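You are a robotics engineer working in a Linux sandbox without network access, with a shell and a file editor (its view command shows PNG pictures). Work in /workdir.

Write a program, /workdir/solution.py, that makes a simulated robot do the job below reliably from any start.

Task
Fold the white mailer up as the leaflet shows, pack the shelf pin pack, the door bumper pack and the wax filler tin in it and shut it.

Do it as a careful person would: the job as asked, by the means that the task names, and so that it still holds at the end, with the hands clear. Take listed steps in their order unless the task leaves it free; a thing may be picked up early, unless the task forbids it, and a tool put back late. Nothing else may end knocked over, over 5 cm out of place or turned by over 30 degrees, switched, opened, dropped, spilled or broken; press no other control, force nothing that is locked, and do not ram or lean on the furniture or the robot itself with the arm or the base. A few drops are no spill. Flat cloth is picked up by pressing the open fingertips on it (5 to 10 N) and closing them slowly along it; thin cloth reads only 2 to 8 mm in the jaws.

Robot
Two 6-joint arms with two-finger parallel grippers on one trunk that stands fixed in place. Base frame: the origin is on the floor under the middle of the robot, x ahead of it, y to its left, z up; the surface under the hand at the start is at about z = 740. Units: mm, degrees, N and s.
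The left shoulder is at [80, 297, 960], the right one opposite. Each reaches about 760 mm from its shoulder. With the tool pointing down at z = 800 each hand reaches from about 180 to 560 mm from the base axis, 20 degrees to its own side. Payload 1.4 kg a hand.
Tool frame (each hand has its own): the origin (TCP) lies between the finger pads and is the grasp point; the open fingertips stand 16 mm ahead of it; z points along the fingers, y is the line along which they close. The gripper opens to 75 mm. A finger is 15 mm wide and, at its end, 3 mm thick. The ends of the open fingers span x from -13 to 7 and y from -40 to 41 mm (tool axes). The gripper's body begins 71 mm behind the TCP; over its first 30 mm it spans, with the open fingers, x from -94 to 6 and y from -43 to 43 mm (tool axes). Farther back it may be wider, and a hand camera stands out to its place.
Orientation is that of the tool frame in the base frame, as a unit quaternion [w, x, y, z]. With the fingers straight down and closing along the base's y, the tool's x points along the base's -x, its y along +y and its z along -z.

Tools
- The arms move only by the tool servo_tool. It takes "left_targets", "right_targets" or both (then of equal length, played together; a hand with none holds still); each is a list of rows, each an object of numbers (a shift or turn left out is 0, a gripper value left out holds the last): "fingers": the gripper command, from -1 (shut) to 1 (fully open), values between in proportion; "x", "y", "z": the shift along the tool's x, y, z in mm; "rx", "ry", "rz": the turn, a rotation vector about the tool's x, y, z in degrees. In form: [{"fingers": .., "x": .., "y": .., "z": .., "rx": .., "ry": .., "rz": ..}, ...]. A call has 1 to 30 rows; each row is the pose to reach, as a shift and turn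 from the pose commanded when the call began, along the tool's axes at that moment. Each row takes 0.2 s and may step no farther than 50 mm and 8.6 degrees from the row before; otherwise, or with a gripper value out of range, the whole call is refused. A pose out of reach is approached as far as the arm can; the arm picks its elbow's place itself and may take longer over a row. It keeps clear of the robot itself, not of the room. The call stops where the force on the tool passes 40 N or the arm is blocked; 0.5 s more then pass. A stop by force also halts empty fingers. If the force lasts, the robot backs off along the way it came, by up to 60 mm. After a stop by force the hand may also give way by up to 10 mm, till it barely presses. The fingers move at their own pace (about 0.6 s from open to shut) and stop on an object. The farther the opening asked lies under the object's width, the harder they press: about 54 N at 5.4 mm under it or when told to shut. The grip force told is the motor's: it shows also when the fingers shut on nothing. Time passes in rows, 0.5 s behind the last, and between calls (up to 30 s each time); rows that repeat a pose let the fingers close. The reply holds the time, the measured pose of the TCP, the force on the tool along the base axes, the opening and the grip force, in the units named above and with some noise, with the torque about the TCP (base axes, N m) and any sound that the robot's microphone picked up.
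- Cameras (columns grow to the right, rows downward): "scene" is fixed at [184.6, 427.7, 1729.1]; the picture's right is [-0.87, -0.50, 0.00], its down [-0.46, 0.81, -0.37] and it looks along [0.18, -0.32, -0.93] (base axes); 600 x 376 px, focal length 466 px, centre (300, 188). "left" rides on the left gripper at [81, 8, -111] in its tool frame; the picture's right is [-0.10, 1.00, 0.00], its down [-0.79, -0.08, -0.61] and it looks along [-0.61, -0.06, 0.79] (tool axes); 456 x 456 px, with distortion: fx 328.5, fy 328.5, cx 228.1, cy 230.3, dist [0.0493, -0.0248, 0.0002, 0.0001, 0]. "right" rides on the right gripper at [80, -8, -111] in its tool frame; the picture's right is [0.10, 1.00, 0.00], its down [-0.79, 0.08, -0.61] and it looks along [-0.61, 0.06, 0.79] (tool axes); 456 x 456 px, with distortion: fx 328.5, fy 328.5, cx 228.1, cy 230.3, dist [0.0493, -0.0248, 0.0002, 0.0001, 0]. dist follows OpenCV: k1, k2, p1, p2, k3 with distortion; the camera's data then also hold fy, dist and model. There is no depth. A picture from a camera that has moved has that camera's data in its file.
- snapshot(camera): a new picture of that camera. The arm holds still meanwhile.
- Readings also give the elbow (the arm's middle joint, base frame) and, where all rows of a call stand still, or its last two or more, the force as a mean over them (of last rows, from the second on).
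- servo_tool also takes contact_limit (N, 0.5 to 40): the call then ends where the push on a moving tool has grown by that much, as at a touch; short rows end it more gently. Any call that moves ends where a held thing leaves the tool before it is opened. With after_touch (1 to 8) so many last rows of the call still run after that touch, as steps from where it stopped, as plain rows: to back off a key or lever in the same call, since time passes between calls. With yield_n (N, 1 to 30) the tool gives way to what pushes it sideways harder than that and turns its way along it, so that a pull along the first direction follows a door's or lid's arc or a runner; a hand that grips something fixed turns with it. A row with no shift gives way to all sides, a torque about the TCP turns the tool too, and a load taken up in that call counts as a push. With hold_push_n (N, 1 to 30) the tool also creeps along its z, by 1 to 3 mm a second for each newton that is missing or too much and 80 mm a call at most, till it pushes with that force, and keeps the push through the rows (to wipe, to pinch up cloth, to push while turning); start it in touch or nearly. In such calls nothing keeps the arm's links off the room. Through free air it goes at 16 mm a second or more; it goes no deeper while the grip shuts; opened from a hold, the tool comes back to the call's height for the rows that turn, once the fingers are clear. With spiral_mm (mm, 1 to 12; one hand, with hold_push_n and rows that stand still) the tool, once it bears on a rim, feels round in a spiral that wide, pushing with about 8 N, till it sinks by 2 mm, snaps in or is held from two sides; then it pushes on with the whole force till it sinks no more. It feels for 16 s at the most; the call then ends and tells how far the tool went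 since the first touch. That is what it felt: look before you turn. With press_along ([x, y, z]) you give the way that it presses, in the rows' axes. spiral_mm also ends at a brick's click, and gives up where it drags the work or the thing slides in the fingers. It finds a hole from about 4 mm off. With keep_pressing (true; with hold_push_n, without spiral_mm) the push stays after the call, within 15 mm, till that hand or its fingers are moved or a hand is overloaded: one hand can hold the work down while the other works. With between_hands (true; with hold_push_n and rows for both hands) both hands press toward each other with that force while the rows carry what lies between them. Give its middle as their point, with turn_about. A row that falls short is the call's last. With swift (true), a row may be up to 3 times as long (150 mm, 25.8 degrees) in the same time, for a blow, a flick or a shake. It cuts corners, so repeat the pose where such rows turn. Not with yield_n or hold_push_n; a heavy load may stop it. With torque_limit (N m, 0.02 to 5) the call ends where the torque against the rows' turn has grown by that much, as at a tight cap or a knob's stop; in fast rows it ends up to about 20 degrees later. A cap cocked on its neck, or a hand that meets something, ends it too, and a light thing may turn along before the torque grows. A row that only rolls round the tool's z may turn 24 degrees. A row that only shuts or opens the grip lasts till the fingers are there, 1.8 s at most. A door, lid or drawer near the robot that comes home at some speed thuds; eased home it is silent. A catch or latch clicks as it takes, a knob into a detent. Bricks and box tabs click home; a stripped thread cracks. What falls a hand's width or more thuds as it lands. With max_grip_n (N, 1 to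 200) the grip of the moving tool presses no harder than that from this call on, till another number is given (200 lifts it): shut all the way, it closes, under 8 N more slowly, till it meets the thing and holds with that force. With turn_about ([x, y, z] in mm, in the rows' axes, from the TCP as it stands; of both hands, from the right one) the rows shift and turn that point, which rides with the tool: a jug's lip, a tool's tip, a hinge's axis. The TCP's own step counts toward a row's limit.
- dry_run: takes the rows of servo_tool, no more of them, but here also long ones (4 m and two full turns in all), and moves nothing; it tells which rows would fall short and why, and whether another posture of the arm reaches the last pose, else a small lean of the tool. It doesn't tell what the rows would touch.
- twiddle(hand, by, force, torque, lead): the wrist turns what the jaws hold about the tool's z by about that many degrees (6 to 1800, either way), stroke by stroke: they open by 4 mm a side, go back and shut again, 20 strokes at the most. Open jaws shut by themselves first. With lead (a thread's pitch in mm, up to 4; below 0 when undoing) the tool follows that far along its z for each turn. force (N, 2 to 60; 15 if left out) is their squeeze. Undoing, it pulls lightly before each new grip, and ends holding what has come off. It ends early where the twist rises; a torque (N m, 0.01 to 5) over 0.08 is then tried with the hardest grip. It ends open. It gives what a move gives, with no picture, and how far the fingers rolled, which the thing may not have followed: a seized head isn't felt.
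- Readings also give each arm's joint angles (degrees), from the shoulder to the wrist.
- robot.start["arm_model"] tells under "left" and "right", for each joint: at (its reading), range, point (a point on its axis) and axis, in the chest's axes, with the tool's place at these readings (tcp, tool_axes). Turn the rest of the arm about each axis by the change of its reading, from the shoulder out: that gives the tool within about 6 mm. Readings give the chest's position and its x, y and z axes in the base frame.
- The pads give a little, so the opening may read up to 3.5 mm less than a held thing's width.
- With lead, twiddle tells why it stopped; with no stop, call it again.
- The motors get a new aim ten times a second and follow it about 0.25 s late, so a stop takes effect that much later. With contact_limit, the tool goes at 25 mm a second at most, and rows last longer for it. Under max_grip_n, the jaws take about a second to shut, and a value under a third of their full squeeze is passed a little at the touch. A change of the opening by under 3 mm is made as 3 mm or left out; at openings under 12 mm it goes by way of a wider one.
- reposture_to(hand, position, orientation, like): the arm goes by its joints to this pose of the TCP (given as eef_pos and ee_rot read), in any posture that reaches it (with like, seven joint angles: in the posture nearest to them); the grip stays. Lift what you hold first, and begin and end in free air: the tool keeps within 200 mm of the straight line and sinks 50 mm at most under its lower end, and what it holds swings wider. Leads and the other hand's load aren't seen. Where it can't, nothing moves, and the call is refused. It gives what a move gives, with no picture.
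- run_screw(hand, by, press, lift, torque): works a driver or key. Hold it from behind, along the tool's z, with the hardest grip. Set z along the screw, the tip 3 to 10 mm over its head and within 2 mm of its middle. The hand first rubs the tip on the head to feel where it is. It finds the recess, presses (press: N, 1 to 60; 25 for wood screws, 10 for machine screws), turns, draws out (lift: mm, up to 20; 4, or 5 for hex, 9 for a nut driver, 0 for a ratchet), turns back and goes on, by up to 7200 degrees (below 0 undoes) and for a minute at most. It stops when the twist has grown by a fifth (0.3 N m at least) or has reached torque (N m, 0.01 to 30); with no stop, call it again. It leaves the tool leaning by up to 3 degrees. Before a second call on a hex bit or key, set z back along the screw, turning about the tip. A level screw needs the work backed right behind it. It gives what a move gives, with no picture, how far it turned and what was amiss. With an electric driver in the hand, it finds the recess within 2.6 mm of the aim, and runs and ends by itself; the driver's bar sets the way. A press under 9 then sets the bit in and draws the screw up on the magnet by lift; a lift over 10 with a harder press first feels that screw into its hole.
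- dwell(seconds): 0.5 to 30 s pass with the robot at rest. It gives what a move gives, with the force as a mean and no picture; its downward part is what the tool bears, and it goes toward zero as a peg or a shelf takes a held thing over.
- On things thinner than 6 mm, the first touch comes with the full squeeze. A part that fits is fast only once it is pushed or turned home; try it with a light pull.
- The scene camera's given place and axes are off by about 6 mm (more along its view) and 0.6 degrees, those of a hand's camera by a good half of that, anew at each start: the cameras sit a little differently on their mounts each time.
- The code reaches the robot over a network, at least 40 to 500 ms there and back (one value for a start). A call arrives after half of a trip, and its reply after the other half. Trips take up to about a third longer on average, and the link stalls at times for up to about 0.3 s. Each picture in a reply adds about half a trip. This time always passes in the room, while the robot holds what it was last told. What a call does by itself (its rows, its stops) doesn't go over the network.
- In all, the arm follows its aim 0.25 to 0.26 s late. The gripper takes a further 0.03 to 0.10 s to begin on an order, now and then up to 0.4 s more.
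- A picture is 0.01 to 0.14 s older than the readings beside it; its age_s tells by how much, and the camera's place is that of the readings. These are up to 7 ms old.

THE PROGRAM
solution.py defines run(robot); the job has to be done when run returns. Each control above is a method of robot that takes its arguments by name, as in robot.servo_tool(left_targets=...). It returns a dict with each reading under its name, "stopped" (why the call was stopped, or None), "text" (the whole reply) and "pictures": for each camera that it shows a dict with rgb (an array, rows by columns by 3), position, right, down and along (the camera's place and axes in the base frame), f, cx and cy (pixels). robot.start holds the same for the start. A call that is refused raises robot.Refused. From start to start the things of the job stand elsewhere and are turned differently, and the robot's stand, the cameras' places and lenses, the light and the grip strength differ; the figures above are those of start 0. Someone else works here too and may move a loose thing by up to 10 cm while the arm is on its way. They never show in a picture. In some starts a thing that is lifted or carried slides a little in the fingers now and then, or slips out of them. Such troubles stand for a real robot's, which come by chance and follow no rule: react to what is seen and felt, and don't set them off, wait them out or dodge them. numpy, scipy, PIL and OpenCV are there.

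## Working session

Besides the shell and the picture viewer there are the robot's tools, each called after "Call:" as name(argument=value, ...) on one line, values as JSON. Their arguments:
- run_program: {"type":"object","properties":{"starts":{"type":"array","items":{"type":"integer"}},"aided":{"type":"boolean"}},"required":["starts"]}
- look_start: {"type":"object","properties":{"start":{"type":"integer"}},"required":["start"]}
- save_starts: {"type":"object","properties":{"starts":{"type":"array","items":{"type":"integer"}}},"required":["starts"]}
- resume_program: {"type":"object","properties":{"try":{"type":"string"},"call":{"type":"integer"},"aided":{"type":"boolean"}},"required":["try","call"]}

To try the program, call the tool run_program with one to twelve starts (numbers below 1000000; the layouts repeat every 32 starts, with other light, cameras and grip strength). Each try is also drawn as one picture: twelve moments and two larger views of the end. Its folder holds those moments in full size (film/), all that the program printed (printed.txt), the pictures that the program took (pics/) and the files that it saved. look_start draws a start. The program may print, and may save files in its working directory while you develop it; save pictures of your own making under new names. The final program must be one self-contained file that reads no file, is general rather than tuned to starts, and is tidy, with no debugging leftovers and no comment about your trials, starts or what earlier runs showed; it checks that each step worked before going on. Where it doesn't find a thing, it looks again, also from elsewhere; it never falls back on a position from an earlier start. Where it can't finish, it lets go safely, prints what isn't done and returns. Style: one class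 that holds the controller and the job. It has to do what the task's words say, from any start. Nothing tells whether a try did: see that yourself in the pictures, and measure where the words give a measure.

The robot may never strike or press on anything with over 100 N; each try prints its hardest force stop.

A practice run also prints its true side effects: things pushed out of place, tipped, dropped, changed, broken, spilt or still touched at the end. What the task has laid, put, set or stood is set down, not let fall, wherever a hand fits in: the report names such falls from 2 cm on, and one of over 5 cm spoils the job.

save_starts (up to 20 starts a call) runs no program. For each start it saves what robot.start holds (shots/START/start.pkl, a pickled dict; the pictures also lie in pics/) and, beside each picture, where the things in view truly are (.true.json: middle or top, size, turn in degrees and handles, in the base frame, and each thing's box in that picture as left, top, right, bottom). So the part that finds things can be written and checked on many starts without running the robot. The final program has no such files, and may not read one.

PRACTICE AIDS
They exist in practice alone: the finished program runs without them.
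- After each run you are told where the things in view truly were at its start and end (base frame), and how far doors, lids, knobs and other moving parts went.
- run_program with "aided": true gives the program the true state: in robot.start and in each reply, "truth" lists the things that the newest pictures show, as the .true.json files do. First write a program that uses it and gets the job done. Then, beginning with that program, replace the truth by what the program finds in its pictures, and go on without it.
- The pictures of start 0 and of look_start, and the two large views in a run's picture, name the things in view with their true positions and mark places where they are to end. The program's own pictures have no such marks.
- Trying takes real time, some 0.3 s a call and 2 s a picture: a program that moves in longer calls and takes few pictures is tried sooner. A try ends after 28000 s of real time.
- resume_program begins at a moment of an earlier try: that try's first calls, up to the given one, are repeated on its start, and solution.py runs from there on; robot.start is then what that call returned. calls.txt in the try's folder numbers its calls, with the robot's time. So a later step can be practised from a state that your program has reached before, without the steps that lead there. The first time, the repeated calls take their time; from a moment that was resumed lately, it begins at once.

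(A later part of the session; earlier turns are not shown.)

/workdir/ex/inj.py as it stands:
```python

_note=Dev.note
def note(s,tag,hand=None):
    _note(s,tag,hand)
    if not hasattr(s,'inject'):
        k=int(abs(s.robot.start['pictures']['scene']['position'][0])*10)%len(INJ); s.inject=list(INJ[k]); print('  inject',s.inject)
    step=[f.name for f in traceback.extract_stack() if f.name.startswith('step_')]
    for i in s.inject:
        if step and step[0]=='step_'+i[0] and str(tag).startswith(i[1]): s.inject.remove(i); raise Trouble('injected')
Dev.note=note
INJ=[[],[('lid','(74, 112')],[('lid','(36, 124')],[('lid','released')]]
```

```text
truly, at the start (base frame, mm): white mailer middle [377.0, 117.0, 741.0], turned -64.0 degrees; shelf pin pack middle [639.0, -49.0, 749.0], turned -152.0 degrees; white mailer inside top [381.0, 118.0, 743.0], turned -64.0 degrees; door bumper pack middle [555.0, -133.0, 748.0], turned 21.0 degrees; wax filler tin middle [351.0, -133.0, 749.0], turned 63.0 degrees; white mailer left outer wall middle [322.0, 230.0, 741.0], turned to 0.0 degrees (shut 90.0, open 0.0); white mailer left wall top middle [306.0, 262.0, 741.0], turned to 0.0 degrees (shut 90.0, open 0.0); white mailer left back ear middle [409.0, 263.0, 741.0], turned to 0.0 degrees (shut 90.0, open 0.0); white mailer back wall middle [462.0, 158.0, 741.0], turned to -0.0 degrees (shut 90.0, open 0.0); white mailer left front ear middle [243.0, 181.0, 741.0], turned to -0.0 degrees (shut 90.0, open 0.0); white mailer front wall middle [293.0, 75.0, 741.0], turned to 0.0 degrees (shut 90.0, open 0.0); white mailer right front ear middle [346.0, -30.0, 741.0], turned to -0.0 degrees (shut 90.0, open 0.0); white mailer left inner wall middle [291.0, 294.0, 741.0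], turned to 0.0 degrees (shut 90.0, open 0.0); white mailer left lid wing middle [499.0, 294.0, 741.0], turned to 0.0 degrees (shut 90.0, open 0.0); white mailer right outer wall middle [433.0, 3.0, 741.0], turned to 0.0 degrees (shut 90.0, open 0.0); white mailer right inner wall middle [464.0, -61.0, 741.0], turned to 0.0 degrees (shut 90.0, open 0.0)
truly, at the end (base frame, mm): white mailer tuck flap middle [367.0, 330.0, 896.0], turned to 64.1 degrees (shut 90.0, open 0.0); spin cap middle [320.0, -511.0, 755.0], turned 0.0 degrees; spin cap middle [320.0, -445.0, 755.0], turned 0.0 degrees; white mailer front wall middle [356.0, 310.0, 774.0], turned to 89.6 degrees (shut 90.0, open 0.0); blue square tile middle [335.0, -350.0, 745.0], turned -90.0 degrees; white mailer lid middle [398.0, 386.0, 854.0], turned to 37.6 degrees (shut 90.0, open 0.0); white mailer right outer wall middle [468.0, 319.0, 774.0], turned to 89.6 degrees (shut 90.0, open 0.0); white mailer left lid wing middle [316.0, 409.0, 840.0], turned to 89.0 degrees (shut 90.0, open 0.0); yellow square tile middle [413.0, -350.0, 745.0], turned -90.0 degrees; white mailer left wall top middle [306.0, 407.0, 807.0], turned to 83.0 degrees (shut 90.0, open 0.0); white mailer left outer wall middle [304.0, 409.0, 774.0], turned to 89.6 degrees (shut 90.0, open 0.0); teal oblong tile middle [345.0, -735.0, 745.0], turned 0.0 degrees; white mailer back wall middle [415.0, 418.0, 774.0], turned to 89.8 degrees (shut 90.0, open 0.0); yellow square tile middle [474.0, -341.0, 745.0], turned -113.0 degrees; setting board middle [505.0, -545.0, 766.0], turned -90.0 degrees; black liner middle [450.0, -280.0, 747.0], turned 0.0 degrees
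truly, parts that move: white mailer left outer wall turns from 90 (shut) to 0 (open) degrees: 0 at the start, -0.4 to 90.4 on the way, 89.6 at the end; white mailer left wall top turns from 90 (shut) to 0 (open) degrees: 0 at the start, -0.8 to 86.3 on the way, 83 at the end; white mailer left back ear turns from 90 (shut) to 0 (open) degrees: 0 at the start, 0 to 154.3 on the way, 89.5 at the end; white mailer back wall turns from 90 (shut) to 0 (open) degrees: -0 at the start, -0.4 to 92.1 on the way, 89.8 at the end; white mailer left front ear turns from 90 (shut) to 0 (open) degrees: -0 at the start, -40.5 to 153.9 on the way, 89.5 at the end; white mailer front wall turns from 90 (shut) to 0 (open) degrees: 0 at the start, 0 to 151.4 on the way, 89.6 at the end; white mailer right front ear turns from 90 (shut) to 0 (open) degrees: -0 at the start, -40.5 to 152.3 on the way, 89.5 at the end; white mailer left inner wall turns from 90 (shut) to 0 (open) degrees: 0 at the start, 0 to 139.6 on the way, 96.3 at the end

start 162: the program ran to its end; ended at 1171 s after 618 calls; force stops 0; side effects: none; picture: runs/056_start162/film.png
truly, at the start (base frame, mm): white mailer middle [385.0, 131.0, 741.0], turned -88.0 degrees; shelf pin pack middle [647.0, -148.0, 749.0], turned -142.0 degrees; white mailer inside top [389.0, 132.0, 743.0], turned -88.0 degrees; door bumper pack middle [521.0, -132.0, 748.0], turned -54.0 degrees; wax filler tin middle [406.0, -170.0, 749.0], turned -44.0 degrees; white mailer right inner wall middle [393.0, -66.0, 741.0], turned to 0.0 degrees (shut 90.0, open 0.0); white mailer front wall middle [291.0, 127.0, 741.0], turned to 0.0 degrees (shut 90.0, open 0.0); white mailer right wall top middle [391.0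, -30.0, 741.0], turned to 0.0 degrees (shut 90.0, open 0.0); white mailer right front ear middle [297.0, 10.0, 741.0], turned to -0.0 degrees (shut 90.0, open 0.0); black liner middle [450.0, -235.0, 747.0], turned 0.0 degrees; white mailer right outer wall middle [390.0, 5.0, 741.0], turned to 0.0 degrees (shut 90.0, open 0.0); white mailer left front ear middle [287.0, 245.0, 741.0], turned to -0.0 degrees (shut 90.0, open 0.0); black liner middle [450.0, -280.0, 747.0], turned 0.0 degrees; blue square tile middle [335.0, -350.0, 745.0], turned -90.0 degrees; white mailer left outer wall middle [379.0, 257.0, 741.0], turned to 0.0 degrees (shut 90.0, open 0.0); yellow square tile middle [413.0, -350.0, 745.0], turned -90.0 degrees
truly, at the end (base frame, mm): spin cap middle [320.0, -511.0, 755.0], turned 0.0 degrees; spin cap middle [320.0, -445.0, 755.0], turned 0.0 degrees; blue square tile middle [335.0, -350.0, 745.0], turned -90.0 degrees; yellow square tile middle [413.0, -350.0, 745.0], turned -90.0 degrees; teal oblong tile middle [345.0, -735.0, 745.0], turned 0.0 degrees; setting board middle [505.0, -545.0, 766.0], turned -90.0 degrees; yellow square tile middle [491.0, -350.0, 745.0], turned -90.0 degrees; black liner middle [450.0, -280.0, 747.0], turned 0.0 degrees; white oblong tile middle [345.0, -813.0, 745.0], turned 0.0 degrees; black liner middle [450.0, -235.0, 747.0], turned 0.0 degrees; white oblong tile middle [473.0, -735.0, 745.0], turned 0.0 degrees
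truly, parts that move: white mailer right inner wall turns from 90 (shut) to 0 (open) degrees: 0 at the start, 0 to 137.7 on the way, 101.6 at the end; white mailer front wall turns from 90 (shut) to 0 (open) degrees: 0 at the start, 0 to 149.7 on the way, 89.3 at the end; white mailer right wall top turns from 90 (shut) to 0 (open) degrees: 0 at the start, -0.3 to 80.8 on the way, 77.6 at the end; white mailer right front ear turns from 90 (shut) to 0 (open) degrees: -0 at the start, -33.3 to 153.5 on the way, 89.6 at the end; white mailer right outer wall turns from 90 (shut) to 0 (open) degrees: 0 at the start, -3.2 to 90.4 on the way, 89.7 at the end; white mailer left front ear turns from 90 (shut) to 0 (open) degrees: -0 at the start, -33.3 to 153.3 on the way, 89.5 at the end; white mailer left outer wall turns from 90 (shut) to 0 (open) degrees: 0 at the start, -0.1 to 90.5 on the way, 89.6 at the end; white mailer left inner wall turns from 90 (shut) to 0 (open) degrees: 0 at the start, 0 to 137.6 on the way, 98.4 at the end

start 164: the program ran to its end; ended at 1168 s after 674 calls; force stops 0; side effects: none; picture: runs/056_start164/film.png
truly, at the start (base frame, mm): white mailer middle [451.0, 244.0, 741.0], turned -112.0 degrees; shelf pin pack middle [502.0, -16.0, 749.0], turned 177.0 degrees; white mailer inside top [454.0, 243.0, 743.0], turned -112.0 degrees; door bumper pack middle [634.0, -28.0, 748.0], turned -87.0 degrees; wax filler tin middle [381.0, -123.0, 749.0], turned 161.0 degrees; spin cap middle [370.0, -395.0, 755.0], turned 0.0 degrees; spin cap middle [370.0, -461.0, 755.0], turned 0.0 degrees; white mailer right front ear middle [321.0, 171.0, 741.0], turned to -0.0 degrees (shut 90.0, open 0.0); blue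 square tile middle [385.0, -300.0, 745.0], turned -90.0 degrees; white mailer right outer wall middle [403.0, 128.0, 741.0], turned to 0.0 degrees (shut 90.0, open 0.0); white mailer right wall top middle [390.0, 95.0, 741.0], turned to 0.0 degrees (shut 90.0, open 0.0); white mailer front wall middle [364.0, 280.0, 741.0], turned to 0.0 degrees (shut 90.0, open 0.0); white mailer right inner wall middle [376.0, 62.0, 741.0], turned to 0.0 degrees (shut 90.0, open 0.0); yellow square tile middle [463.0, -300.0, 745.0], turned -90.0 degrees; white mailer right back ear middle [492.0, 101.0, 741.0], turned to 0.0 degrees (shut 90.0, open 0.0); setting board middle [555.0, -495.0, 766.0], turned -90.0 degrees
truly, at the end (base frame, mm): spin cap middle [370.0, -461.0, 755.0], turned 0.0 degrees; spin cap middle [370.0, -395.0, 755.0], turned 0.0 degrees; blue square tile middle [385.0, -300.0, 745.0], turned -90.0 degrees; teal oblong tile middle [395.0, -685.0, 745.0], turned 0.0 degrees; white oblong tile middle [395.0, -763.0, 745.0], turned 0.0 degrees; yellow square tile middle [463.0, -300.0, 745.0], turned -90.0 degrees; setting board middle [555.0, -495.0, 766.0], turned -90.0 degrees; white oblong tile middle [523.0, -685.0, 745.0], turned 0.0 degrees
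truly, parts that move: white mailer right front ear turns from 90 (shut) to 0 (open) degrees: -0 at the start, -39.1 to 153 on the way, 89.5 at the end; white mailer right outer wall turns from 90 (shut) to 0 (open) degrees: 0 at the start, -2.4 to 90.5 on the way, 89.6 at the end; white mailer right wall top turns from 90 (shut) to 0 (open) degrees: 0 at the start, -0.3 to 84.6 on the way, 82.2 at the end; white mailer front wall turns from 90 (shut) to 0 (open) degrees: 0 at the start, 0 to 151.1 on the way, 89.4 at the end; white mailer right inner wall turns from 90 (shut) to 0 (open) degrees: 0 at the start, 0 to 137.8 on the way, 97.1 at the end; white mailer right back ear turns from 90 (shut) to 0 (open) degrees: 0 at the start, 0 to 154.4 on the way, 89.6 at the end; white mailer left front ear turns from 90 (shut) to 0 (open) degrees: -0 at the start, -39.1 to 153.4 on the way, 89.6 at the end; white mailer left outer wall turns from 90 (shut) to 0 (open) degrees: 0 at the start, -0.1 to 90.5 on the way, 89.7 at the end

start 167: the program ran to its end; ended at 1134 s after 661 calls; force stops 0; side effects: none; picture: runs/056_start167/film.png
truly, at the start (base frame, mm): white mailer middle [521.0, 139.0, 741.0], turned 40.0 degrees; shelf pin pack middle [424.0, -130.0, 749.0], turned 85.0 degrees; white mailer inside top [518.0, 142.0, 743.0], turned 40.0 degrees; door bumper pack middle [589.0, -86.0, 748.0], turned -136.0 degrees; wax filler tin middle [267.0, -66.0, 749.0], turned 30.0 degrees; white mailer left back ear middle [371.0, 135.0, 741.0], turned to 0.0 degrees (shut 90.0, open 0.0); white mailer left lid wing middle [319.0, 215.0, 741.0], turned to 0.0 degrees (shut 90.0, open 0.0); white mailer back wall middle [461.0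, 211.0, 741.0], turned to -0.0 degrees (shut 90.0, open 0.0); white mailer lid middle [402.0, 282.0, 741.0], turned to -0.0 degrees (shut 90.0, open 0.0); white mailer left outer wall middle [423.0, 58.0, 741.0], turned to 0.0 degrees (shut 90.0, open 0.0); black liner middle [450.0, -185.0, 747.0], turned 0.0 degrees; white mailer left wall top middle [396.0, 36.0, 741.0], turned to 0.0 degrees (shut 90.0, open 0.0); black liner middle [450.0, -230.0, 747.0], turned 0.0 degrees; blue square tile middle [335.0, -300.0, 745.0], turned -90.0 degrees; white mailer left inner wall middle [369.0, 13.0, 741.0], turned to 0.0 degrees (shut 90.0, open 0.0); white mailer tuck flap middle [345.0, 351.0, 741.0], turned to -0.0 degrees (shut 90.0, open 0.0)
truly, at the end (base frame, mm): spin cap middle [320.0, -461.0, 755.0], turned 0.0 degrees; spin cap middle [320.0, -395.0, 755.0], turned 0.0 degrees; blue square tile middle [335.0, -300.0, 745.0], turned -90.0 degrees; teal oblong tile middle [345.0, -685.0, 745.0], turned 0.0 degrees; yellow square tile middle [413.0, -300.0, 745.0], turned -90.0 degrees; white oblong tile middle [345.0, -763.0, 745.0], turned 0.0 degrees; setting board middle [505.0, -495.0, 766.0], turned -90.0 degrees; white oblong tile middle [473.0, -685.0, 745.0], turned 0.0 degrees; yellow square tile middle [491.0, -300.0, 745.0], turned -90.0 degrees; black liner middle [450.0, -230.0, 747.0], turned 0.0 degrees
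truly, parts that move: white mailer left back ear turns from 90 (shut) to 0 (open) degrees: 0 at the start, 0 to 153.5 on the way, 89.5 at the end; white mailer left lid wing turns from 90 (shut) to 0 (open) degrees: 0 at the start, -0.7 to 150 on the way, 89.1 at the end; white mailer back wall turns from 90 (shut) to 0 (open) degrees: -0 at the start, -0.4 to 91.3 on the way, 90.8 at the end; white mailer lid turns from 90 (shut) to 0 (open) degrees: -0 at the start, -5.8 to 91.1 on the way, 91.1 at the end; white mailer left outer wall turns from 90 (shut) to 0 (open) degrees: 0 at the start, -0.1 to 90.4 on the way, 89.6 at the end; white mailer left wall top turns from 90 (shut) to 0 (open) degrees: 0 at the start, -0.3 to 83.9 on the way, 80.8 at the end; white mailer left inner wall turns from 90 (shut) to 0 (open) degrees: 0 at the start, 0 to 138.4 on the way, 98.5 at the end; white mailer tuck flap turns from 90 (shut) to 0 (open) degrees: -0 at the start, -14.8 to 131.5 on the way, 88.5 at the end

start 168: the program ran to its end; ended at 1050 s after 659 calls; force stops 0; side effects: none; picture: runs/056_start168/film.png
truly, at the start (base frame, mm): white mailer middle [546.0, 96.0, 741.0], turned 24.0 degrees; shelf pin pack middle [578.0, -115.0, 749.0], turned 97.0 degrees; white mailer inside top [544.0, 100.0, 743.0], turned 24.0 degrees; door bumper pack middle [357.0, -129.0, 748.0], turned -51.0 degrees; wax filler tin middle [366.0, -211.0, 749.0], turned -95.0 degrees; white mailer left inner wall middle [365.0, 17.0, 741.0], turned to 0.0 degrees (shut 90.0, open 0.0); white mailer left back ear middle [401.0, 134.0, 741.0], turned to 0.0 degrees (shut 90.0, open 0.0); white mailer left wall top middle [398.0, 31.0, 741.0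], turned to 0.0 degrees (shut 90.0, open 0.0); white mailer left outer wall middle [431.0, 46.0, 741.0], turned to 0.0 degrees (shut 90.0, open 0.0); white mailer left lid wing middle [374.0, 225.0, 741.0], turned to 0.0 degrees (shut 90.0, open 0.0); black liner middle [500.0, -285.0, 747.0], turned 0.0 degrees; white mailer left front ear middle [475.0, -36.0, 741.0], turned to -0.0 degrees (shut 90.0, open 0.0); black liner middle [500.0, -330.0, 747.0], turned 0.0 degrees; white mailer back wall middle [508.0, 182.0, 741.0], turned to -0.0 degrees (shut 90.0, open 0.0); blue square tile middle [385.0, -400.0, 745.0], turned -90.0 degrees; white mailer lid middle [471.0, 267.0, 741.0], turned to -0.0 degrees (shut 90.0, open 0.0)
truly, at the end (base frame, mm): spin cap middle [370.0, -495.0, 755.0], turned 0.0 degrees; spin cap middle [370.0, -561.0, 755.0], turned 0.0 degrees; blue square tile middle [385.0, -400.0, 745.0], turned -90.0 degrees; yellow square tile middle [463.0, -400.0, 745.0], turned -90.0 degrees; black liner middle [500.0, -330.0, 747.0], turned 0.0 degrees; teal oblong tile middle [395.0, -785.0, 745.0], turned 0.0 degrees; yellow square tile middle [541.0, -400.0, 745.0], turned -90.0 degrees; black liner middle [500.0, -285.0, 747.0], turned 0.0 degrees; setting board middle [555.0, -595.0, 766.0], turned -90.0 degrees
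truly, parts that move: white mailer left inner wall turns from 90 (shut) to 0 (open) degrees: 0 at the start, 0 to 137 on the way, 101 at the end; white mailer left back ear turns from 90 (shut) to 0 (open) degrees: 0 at the start, 0 to 153.6 on the way, 89.6 at the end; white mailer left wall top turns from 90 (shut) to 0 (open) degrees: 0 at the start, -0.5 to 81.7 on the way, 78.2 at the end; white mailer left outer wall turns from 90 (shut) to 0 (open) degrees: 0 at the start, -0.1 to 90.4 on the way, 89.7 at the end; white mailer left lid wing turns from 90 (shut) to 0 (open) degrees: 0 at the start, -0.9 to 148.6 on the way, 89.1 at the end; white mailer left front ear turns from 90 (shut) to 0 (open) degrees: -0 at the start, -40.3 to 153.6 on the way, 89.6 at the end; white mailer back wall turns from 90 (shut) to 0 (open) degrees: -0 at the start, -0.4 to 91.2 on the way, 91 at the end; white mailer lid turns from 90 (shut) to 0 (open) degrees: -0 at the start, -4.2 to 91.3 on the way, 91.2 at the end

start 170: the program ran to its end; ended at 1115 s after 646 calls; force stops 3, the hardest at 42 N; side effects: none; picture: runs/056_start170/film.png
truly, at the start (base frame, mm): white mailer middle [398.0, 58.0, 741.0], turned -95.0 degrees; shelf pin pack middle [619.0, -182.0, 749.0], turned 78.0 degrees; white mailer inside top [402.0, 58.0, 743.0], turned -95.0 degrees; door bumper pack middle [500.0, -169.0, 748.0], turned 114.0 degrees; wax filler tin middle [375.0, -257.0, 749.0], turned -29.0 degrees; white mailer front wall middle [305.0, 67.0, 741.0], turned to 0.0 degrees (shut 90.0, open 0.0); white mailer right front ear middle [295.0, -50.0, 741.0], turned to -0.0 degrees (shut 90.0, open 0.0); white mailer right inner wall middle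 [380.0, -138.0, 741.0], turned to 0.0 degrees (shut 90.0, open 0.0); white mailer right wall top middle [384.0, -103.0, 741.0], turned to 0.0 degrees (shut 90.0, open 0.0); white mailer left front ear middle [317.0, 184.0, 741.0], turned to -0.0 degrees (shut 90.0, open 0.0); white mailer right outer wall middle [387.0, -67.0, 741.0], turned to 0.0 degrees (shut 90.0, open 0.0); white mailer left outer wall middle [410.0, 184.0, 741.0], turned to 0.0 degrees (shut 90.0, open 0.0); black liner middle [500.0, -335.0, 747.0], turned 0.0 degrees; white mailer right back ear middle [480.0, -67.0, 741.0], turned to 0.0 degrees (shut 90.0, open 0.0); white mailer back wall middle [492.0, 50.0, 741.0], turned to -0.0 degrees (shut 90.0, open 0.0); white mailer left wall top middle [413.0, 219.0, 741.0], turned to 0.0 degrees (shut 90.0, open 0.0)
truly, at the end (base frame, mm): white mailer middle [350.0, 28.0, 741.0], turned -37.0 degrees; shelf pin pack middle [286.0, 46.0, 752.0], turned 143.0 degrees; white mailer inside top [352.0, 32.0, 743.0], turned -37.0 degrees; door bumper pack middle [341.0, -14.0, 751.0], turned -127.0 degrees; wax filler tin middle [359.0, 30.0, 752.0], turned 25.0 degrees; white mailer tuck flap middle [371.0, 57.0, 934.0], turned to 75.2 degrees (shut 90.0, open 0.0); white mailer left lid wing middle [307.0, 109.0, 868.0], turned to 89.2 degrees (shut 90.0, open 0.0); white mailer lid middle [388.0, 79.0, 866.0], turned to -0.4 degrees (shut 90.0, open 0.0); white mailer left wall top middle [278.0, 83.0, 807.0], turned to 76.2 degrees (shut 90.0, open 0.0); white mailer left inner wall middle [281.0, 81.0, 776.0], turned to 102.9 degrees (shut 90.0, open 0.0); white mailer left outer wall middle [275.0, 85.0, 774.0], turned to 89.7 degrees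 (shut 90.0, open 0.0); white mailer back wall middle [387.0, 78.0, 774.0], turned to 89.5 degrees (shut 90.0, open 0.0); white mailer right wall top middle [421.0, -26.0, 807.0], turned to 78.4 degrees (shut 90.0, open 0.0); white mailer front wall middle [312.0, -21.0, 774.0], turned to 90.0 degrees (shut 90.0, open 0.0); white mailer right inner wall middle [418.0, -24.0, 776.0], turned to 100.9 degrees (shut 90.0, open 0.0); white mailer right outer wall middle [424.0, -28.0, 774.0], turned to 89.7 degrees (shut 90.0, open 0.0)
truly, parts that move: white mailer front wall turns from 90 (shut) to 0 (open) degrees: 0 at the start, -0.1 to 152 on the way, 90 at the end; white mailer right front ear turns from 90 (shut) to 0 (open) degrees: -0 at the start, -42.3 to 153.4 on the way, 89.6 at the end; white mailer right inner wall turns from 90 (shut) to 0 (open) degrees: 0 at the start, 0 to 136.7 on the way, 100.9 at the end; white mailer right wall top turns from 90 (shut) to 0 (open) degrees: 0 at the start, -0.5 to 81.8 on the way, 78.4 at the end; white mailer left front ear turns from 90 (shut) to 0 (open) degrees: -0 at the start, -42.3 to 154 on the way, 89.6 at the end; white mailer right outer wall turns from 90 (shut) to 0 (open) degrees: 0 at the start, -5.2 to 90.5 on the way, 89.7 at the end; white mailer left outer wall turns from 90 (shut) to 0 (open) degrees: 0 at the start, -0.1 to 90.5 on the way, 89.7 at the end; white mailer right back ear turns from 90 (shut) to 0 (open) degrees: 0 at the start, 0 to 154.8 on the way, 90.1 at the end

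start 173: the program ran to its end; ended at 1156 s after 609 calls; force stops 0; side effects: none; picture: runs/056_start173/film.png
truly, at the start (base frame, mm): white mailer middle [445.0, 102.0, 741.0], turned -90.0 degrees; shelf pin pack middle [454.0, -191.0, 749.0], turned 59.0 degrees; white mailer inside top [449.0, 102.0, 743.0], turned -90.0 degrees; door bumper pack middle [672.0, -137.0, 748.0], turned 171.0 degrees; wax filler tin middle [756.0, -98.0, 749.0], turned 145.0 degrees; white mailer front wall middle [352.0, 102.0, 741.0], turned to 0.0 degrees (shut 90.0, open 0.0); spin cap middle [420.0, -561.0, 755.0], turned 0.0 degrees; spin cap middle [420.0, -495.0, 755.0], turned 0.0 degrees; white mailer left front ear middle [352.0, 219.0, 741.0], turned to -0.0 degrees (shut 90.0, open 0.0); white mailer right front ear middle [353.0, -16.0, 741.0], turned to -0.0 degrees (shut 90.0, open 0.0); white mailer left outer wall middle [445.0, 228.0, 741.0], turned to 0.0 degrees (shut 90.0, open 0.0); blue square tile middle [435.0, -400.0, 745.0], turned -90.0 degrees; white mailer left wall top middle [445.0, 264.0, 741.0], turned to 0.0 degrees (shut 90.0, open 0.0); white mailer right outer wall middle [446.0, -24.0, 741.0], turned to 0.0 degrees (shut 90.0, open 0.0); white mailer left inner wall middle [444.0, 299.0, 741.0], turned to 0.0 degrees (shut 90.0, open 0.0); white mailer right wall top middle [446.0, -60.0, 741.0], turned to 0.0 degrees (shut 90.0, open 0.0)
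truly, at the end (base frame, mm): spin cap middle [420.0, -495.0, 755.0], turned 0.0 degrees; spin cap middle [420.0, -561.0, 755.0], turned 0.0 degrees; blue square tile middle [435.0, -400.0, 745.0], turned -90.0 degrees; yellow square tile middle [513.0, -400.0, 745.0], turned -90.0 degrees; teal oblong tile middle [445.0, -785.0, 745.0], turned 0.0 degrees
truly, parts that move: white mailer front wall turns from 90 (shut) to 0 (open) degrees: 0 at the start, 0 to 150.3 on the way, 89.3 at the end; white mailer left front ear turns from 90 (shut) to 0 (open) degrees: -0 at the start, -36 to 153.6 on the way, 89.5 at the end; white mailer right front ear turns from 90 (shut) to 0 (open) degrees: -0 at the start, -36 to 153.3 on the way, 89.6 at the end; white mailer left outer wall turns from 90 (shut) to 0 (open) degrees: 0 at the start, -2.1 to 90.5 on the way, 89.6 at the end; white mailer left wall top turns from 90 (shut) to 0 (open) degrees: 0 at the start, -0.4 to 85.3 on the way, 81.9 at the end; white mailer right outer wall turns from 90 (shut) to 0 (open) degrees: 0 at the start, -2.3 to 90.5 on the way, 89.7 at the end; white mailer left inner wall turns from 90 (shut) to 0 (open) degrees: 0 at the start, 0 to 135.7 on the way, 97.4 at the end; white mailer right wall top turns from 90 (shut) to 0 (open) degrees: 0 at the start, -0.3 to 80.2 on the way, 77.4 at the end

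start 180: the program ran to its end; ended at 1085 s after 658 calls; force stops 0; side effects: none; picture: runs/056_start180/film.png
truly, at the start (base frame, mm): white mailer middle [349.0, 124.0, 741.0], turned -113.0 degrees; shelf pin pack middle [578.0, -256.0, 749.0], turned -59.0 degrees; white mailer inside top [353.0, 123.0, 743.0], turned -113.0 degrees; door bumper pack middle [556.0, -160.0, 748.0], turned -69.0 degrees; wax filler tin middle [365.0, -166.0, 749.0], turned 169.0 degrees; white mailer right outer wall middle [300.0, 9.0, 741.0], turned to 0.0 degrees (shut 90.0, open 0.0); white mailer front wall middle [263.0, 161.0, 741.0], turned to 0.0 degrees (shut 90.0, open 0.0); white mailer right front ear middle [218.0, 53.0, 741.0], turned to -0.0 degrees (shut 90.0, open 0.0); white mailer back wall middle [436.0, 87.0, 741.0], turned to -0.0 degrees (shut 90.0, open 0.0); white mailer right wall top middle [285.0, -24.0, 741.0], turned to 0.0 degrees (shut 90.0, open 0.0); white mailer right back ear middle [388.0, -20.0, 741.0], turned to 0.0 degrees (shut 90.0, open 0.0); black liner middle [400.0, -285.0, 747.0], turned 0.0 degrees; white mailer right inner wall middle [272.0, -57.0, 741.0], turned to 0.0 degrees (shut 90.0, open 0.0); black liner middle [400.0, -330.0, 747.0], turned 0.0 degrees; white mailer left outer wall middle [399.0, 240.0, 741.0], turned to 0.0 degrees (shut 90.0, open 0.0); white mailer left front ear middle [311.0, 269.0, 741.0], turned to -0.0 degrees (shut 90.0, open 0.0)
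truly, at the end (base frame, mm): spin cap middle [270.0, -495.0, 755.0], turned 0.0 degrees; spin cap middle [270.0, -561.0, 755.0], turned 0.0 degrees; blue square tile middle [285.0, -400.0, 745.0], turned -90.0 degrees; yellow square tile middle [363.0, -400.0, 745.0], turned -90.0 degrees; black liner middle [400.0, -330.0, 747.0], turned 0.0 degrees; yellow square tile middle [441.0, -400.0, 745.0], turned -90.0 degrees; setting board middle [455.0, -595.0, 766.0], turned -90.0 degrees; black liner middle [400.0, -285.0, 747.0], turned 0.0 degrees; teal oblong tile middle [295.0, -785.0, 745.0], turned 0.0 degrees; blue square tile middle [519.0, -400.0, 745.0], turned -90.0 degrees; white oblong tile middle [423.0, -785.0, 745.0], turned 0.0 degrees; white oblong tile middle [295.0, -863.0, 745.0], turned 0.0 degrees
truly, parts that move: white mailer right outer wall turns from 90 (shut) to 0 (open) degrees: 0 at the start, -3.9 to 90.4 on the way, 89.7 at the end; white mailer front wall turns from 90 (shut) to 0 (open) degrees: 0 at the start, 0 to 150.1 on the way, 89.2 at the end; white mailer right front ear turns from 90 (shut) to 0 (open) degrees: -0 at the start, -34.7 to 153.3 on the way, 89.6 at the end; white mailer back wall turns from 90 (shut) to 0 (open) degrees: -0 at the start, -0.4 to 91.2 on the way, 91.2 at the end; white mailer right wall top turns from 90 (shut) to 0 (open) degrees: 0 at the start, -0.2 to 80.3 on the way, 77.2 at the end; white mailer right back ear turns from 90 (shut) to 0 (open) degrees: 0 at the start, 0 to 154.6 on the way, 89.6 at the end; white mailer right inner wall turns from 90 (shut) to 0 (open) degrees: 0 at the start, 0 to 137.5 on the way, 102 at the end; white mailer left outer wall turns from 90 (shut)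 to 0 (open) degrees: 0 at the start, -0.1 to 90.5 on the way, 89.7 at the end

start 184: the program ran to its end; ended at 1323 s after 634 calls; force stops 0; side effects: none; picture: runs/056_start184/film.png
truly, at the start (base frame, mm): white mailer middle [401.0, 188.0, 741.0], turned -149.0 degrees; shelf pin pack middle [498.0, -143.0, 749.0], turned -86.0 degrees; white mailer inside top [403.0, 185.0, 743.0], turned -149.0 degrees; door bumper pack middle [499.0, -223.0, 748.0], turned 107.0 degrees; wax filler tin middle [347.0, -154.0, 749.0], turned -146.0 degrees; spin cap middle [320.0, -495.0, 755.0], turned 0.0 degrees; spin cap middle [320.0, -561.0, 755.0], turned 0.0 degrees; blue square tile middle [335.0, -400.0, 745.0], turned -90.0 degrees; yellow square tile middle [413.0, -400.0, 745.0], turned -90.0 degrees; white mailer right outer wall middle [293.0, 123.0, 741.0], turned to -0.0 degrees (shut 90.0, open 0.0); white mailer right wall top middle [262.0, 105.0, 741.0], turned to -0.0 degrees (shut 90.0, open 0.0); white mailer right inner wall middle [232.0, 87.0, 741.0], turned to -0.0 degrees (shut 90.0, open 0.0); white mailer right back ear middle [348.0, 48.0, 741.0], turned to 0.0 degrees (shut 90.0, open 0.0); setting board middle [505.0, -595.0, 766.0], turned -90.0 degrees; white mailer right front ear middle [253.0, 207.0, 741.0], turned to -0.0 degrees (shut 90.0, open 0.0); yellow square tile middle [491.0, -400.0, 745.0], turned -90.0 degrees
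truly, at the end (base frame, mm): spin cap middle [320.0, -495.0, 755.0], turned 0.0 degrees; spin cap middle [320.0, -561.0, 755.0], turned 0.0 degrees; blue square tile middle [335.0, -400.0, 745.0], turned -90.0 degrees; yellow square tile middle [413.0, -400.0, 745.0], turned -90.0 degrees; black liner middle [450.0, -330.0, 747.0], turned 0.0 degrees; yellow square tile middle [491.0, -400.0, 745.0], turned -90.0 degrees; setting board middle [505.0, -595.0, 766.0], turned -90.0 degrees; teal oblong tile middle [345.0, -785.0, 745.0], turned 0.0 degrees; black liner middle [450.0, -285.0, 747.0], turned 0.0 degrees; blue square tile middle [569.0, -400.0, 745.0], turned -90.0 degrees; white oblong tile middle [345.0, -863.0, 745.0], turned 0.0 degrees
truly, parts that move: white mailer right outer wall turns from 90 (shut) to 0 (open) degrees: -0 at the start, -1.4 to 90.5 on the way, 89.7 at the end; white mailer right wall top turns from 90 (shut) to 0 (open) degrees: -0 at the start, -0.4 to 83 on the way, 79.9 at the end; white mailer right inner wall turns from 90 (shut) to 0 (open) degrees: -0 at the start, -0 to 137.8 on the way, 99.4 at the end; white mailer right back ear turns from 90 (shut) to 0 (open) degrees: 0 at the start, 0 to 154.2 on the way, 89.6 at the end; white mailer right front ear turns from 90 (shut) to 0 (open) degrees: -0 at the start, -41.8 to 152.9 on the way, 89.6 at the end; white mailer front wall turns from 90 (shut) to 0 (open) degrees: 0 at the start, 0 to 151.8 on the way, 89.3 at the end; white mailer left front ear turns from 90 (shut) to 0 (open) degrees: -0 at the start, -41.8 to 153.4 on the way, 89.5 at the end; white mailer right lid wing turns from 90 (shut) to 0 (open) degrees: 0 at the start, -1.2 to 149.4 on the way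, 89.1 at the end
```

```bash
cd /workdir; python3 sumlog.py 056 | grep -v "^  fetch" | cut -c1-190; grep -h "inject " runs/056_start*/log.txt | tr '\n' ' '
```

```text
#156 -> end [619] t=1200 
    lid  [557] TROUBLE injected @ note:1985 follow:1750 lower_lid:1766 step_lid:1783
    shel [-37 4 12] -179 t0 door [30 -18 11] 90 t0 wax [32 31 12] 73 t0
#158 -> end [567] t=951 
    shel [-40 13 12] -180 t0 door [31 -19 11] -90 t0 wax [36 28 12] 93 t0
#160 -> end [681] t=1164 
    calibrate [39] sight shel NONE 
    calibrate [39] sight door NONE 
    clear [47] sight door NONE 
    pack [445] sight shel NONE 
    pack [471] sight door NONE 
    pack [477] sight door NONE 
    pack [480] sight door NONE 
    pack [493] sight door NONE 
    pack [506] sight door NONE 
    pack [528] sight door NONE 
    shel [-39 10 12] -179 t0 door [23 -18 11] 91 t0 wax [37 31 12] 61 t0
#161 -> lid [662] t=1320 
    front  [86] TROUBLE stopped in row 1 (left hand): the force on the tool passed its limit at 40 N (the readings are from after the @ pinch_up:1152 crease:116
    back_ears  [337] TROUBLE stopped in row 21 (left hand): the arm was blocked; the commanded pose is now the measured one @ stand_up:1193 step_back_ears:1435
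    pack [536] sight door NONE 
    lid  [674] TROUBLE injected @ note:1985 follow:1750 lower_lid:1769 step_lid:1783
    lid  [693] TROUBLE the mailer is not to be seen @ study:790 study:1935 look:771 recover:1833
    lid  [707] TROUBLE the mailer is not to be seen @ study:790 study:1935 look:771 recover:1833
    shel [-35 7 12] 179 t0 door [35 -14 11] -91 t0 wax [38 36 12] 122 t0
#162 -> end [618] t=1170 
    pack [465] sight door NONE 
    shel [-45 6 12] -177 t0 door [22 -13 11] 90 t0 wax [34 36 12] 25 t0
#164 -> end [674] t=1168 
    lid  [626] TROUBLE injected @ note:1985 lower_lid:1777 step_lid:1783
    shel [-41 6 12] -179 t0 door [29 -17 11] 90 t0 wax [34 34 12] -138 t0
#167 -> end [661] t=1134 
    pack [429] sight door NONE 
    lid  [599] TROUBLE injected @ note:1985 follow:1750 lower_lid:1766 step_lid:1783
    shel [-42 8 12] -180 t0 door [26 -18 11] 90 t0 wax [35 34 12] 52 t0
#168 -> end [659] t=1050 
    pack [446] sight wax NONE 
    lid  [608] TROUBLE injected @ note:1985 lower_lid:1777 step_lid:1783
    shel [-43 10 12] -180 t0 door [26 -14 11] 89 t0 wax [30 34 12] -21 t0
#170 -> lid [602] t=1048 
    pack [450] sight wax NONE 
    lid  [609] TROUBLE injected @ note:1985 follow:1750 lower_lid:1766 step_lid:1783
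    lid  [628] TROUBLE the mailer is not to be seen @ study:790 study:1935 look:771 recover:1833
    lid  [643] TROUBLE the mailer is not to be seen @ study:790 study:1935 look:771 recover:1833
    shel [-37 4 12] -180 t0 door [31 -15 11] -91 t0 wax [39 35 12] 51 t0
#173 -> end [609] t=1156 
    shel [-46 8 12] -178 t0 door [31 -14 11] -89 t0 wax [34 35 12] -143 t0
#180 -> end [658] t=1085 
    pack [442] sight wax NONE 
    lid  [597] TROUBLE injected @ note:1985 follow:1750 lower_lid:1766 step_lid:1783
    shel [-38 6 12] -1 t0 door [29 -18 11] 89 t0 wax [37 33 12] -126 t0
#184 -> end [634] t=1323 
    lid  [588] TROUBLE injected @ note:1985 follow:1750 lower_lid:1769 step_lid:1783
    shel [-40 3 12] 0 t0 door [24 -18 11] -90 t0 wax [34 33 12] -84 t0
  inject [('lid', '(36, 124')]   inject []   inject []   inject [('lid', '(74, 112')]   inject []   inject [('lid', 'released')]   inject [('lid', '(36, 124')]   inject [('lid', 'released')]   inject [('lid', '(36, 124')]   inject []   inject [('lid', '(36, 124')]   inject [('lid', '(74, 112')] 
```

```bash
cd /workdir && ls && wc -l src/*.py
```

```text
__pycache__
b.sh
chk.py
ctl.py
dry.pkl
e1.py
ed.py
edge.pkl
ex
geo.py
hit.pkl
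k.pkl
kin.py
last.sh
lay.py
lib.py
log.py
log.txt
lookstat.py
mk.py
mk.sh
montage.py
off.py
pics
reg.py
rp.py
rs.py
runs
shots
sim.py
simall.sh
solution.py
src
src_049
src_050
src_051
src_052
src_053
src_054
src_055
src_056
st.py
start0
sumlog.py
t1.py
t10.py
t11.py
t12.py
t13.py
t14.py
t15.py
t16.py
t17.py
t18.py
t19.py
t2.py
t20.py
t21.py
t22.py
t3.py
t4.py
t5.py
t50.py
t51.py
t52.py
t53.py
t54.py
t55.py
t56.py
t6.py
t7.py
t8.py
t9.py
tail.py
v
vis0.py
   213 src/a_math.py
   139 src/a_sight.py
   279 src/b_motion.py
   368 src/c_vision.py
   471 src/d_steps.py
    93 src/dev.py
   187 src/e_pack.py
   221 src/f_lid.py
  1971 total
```

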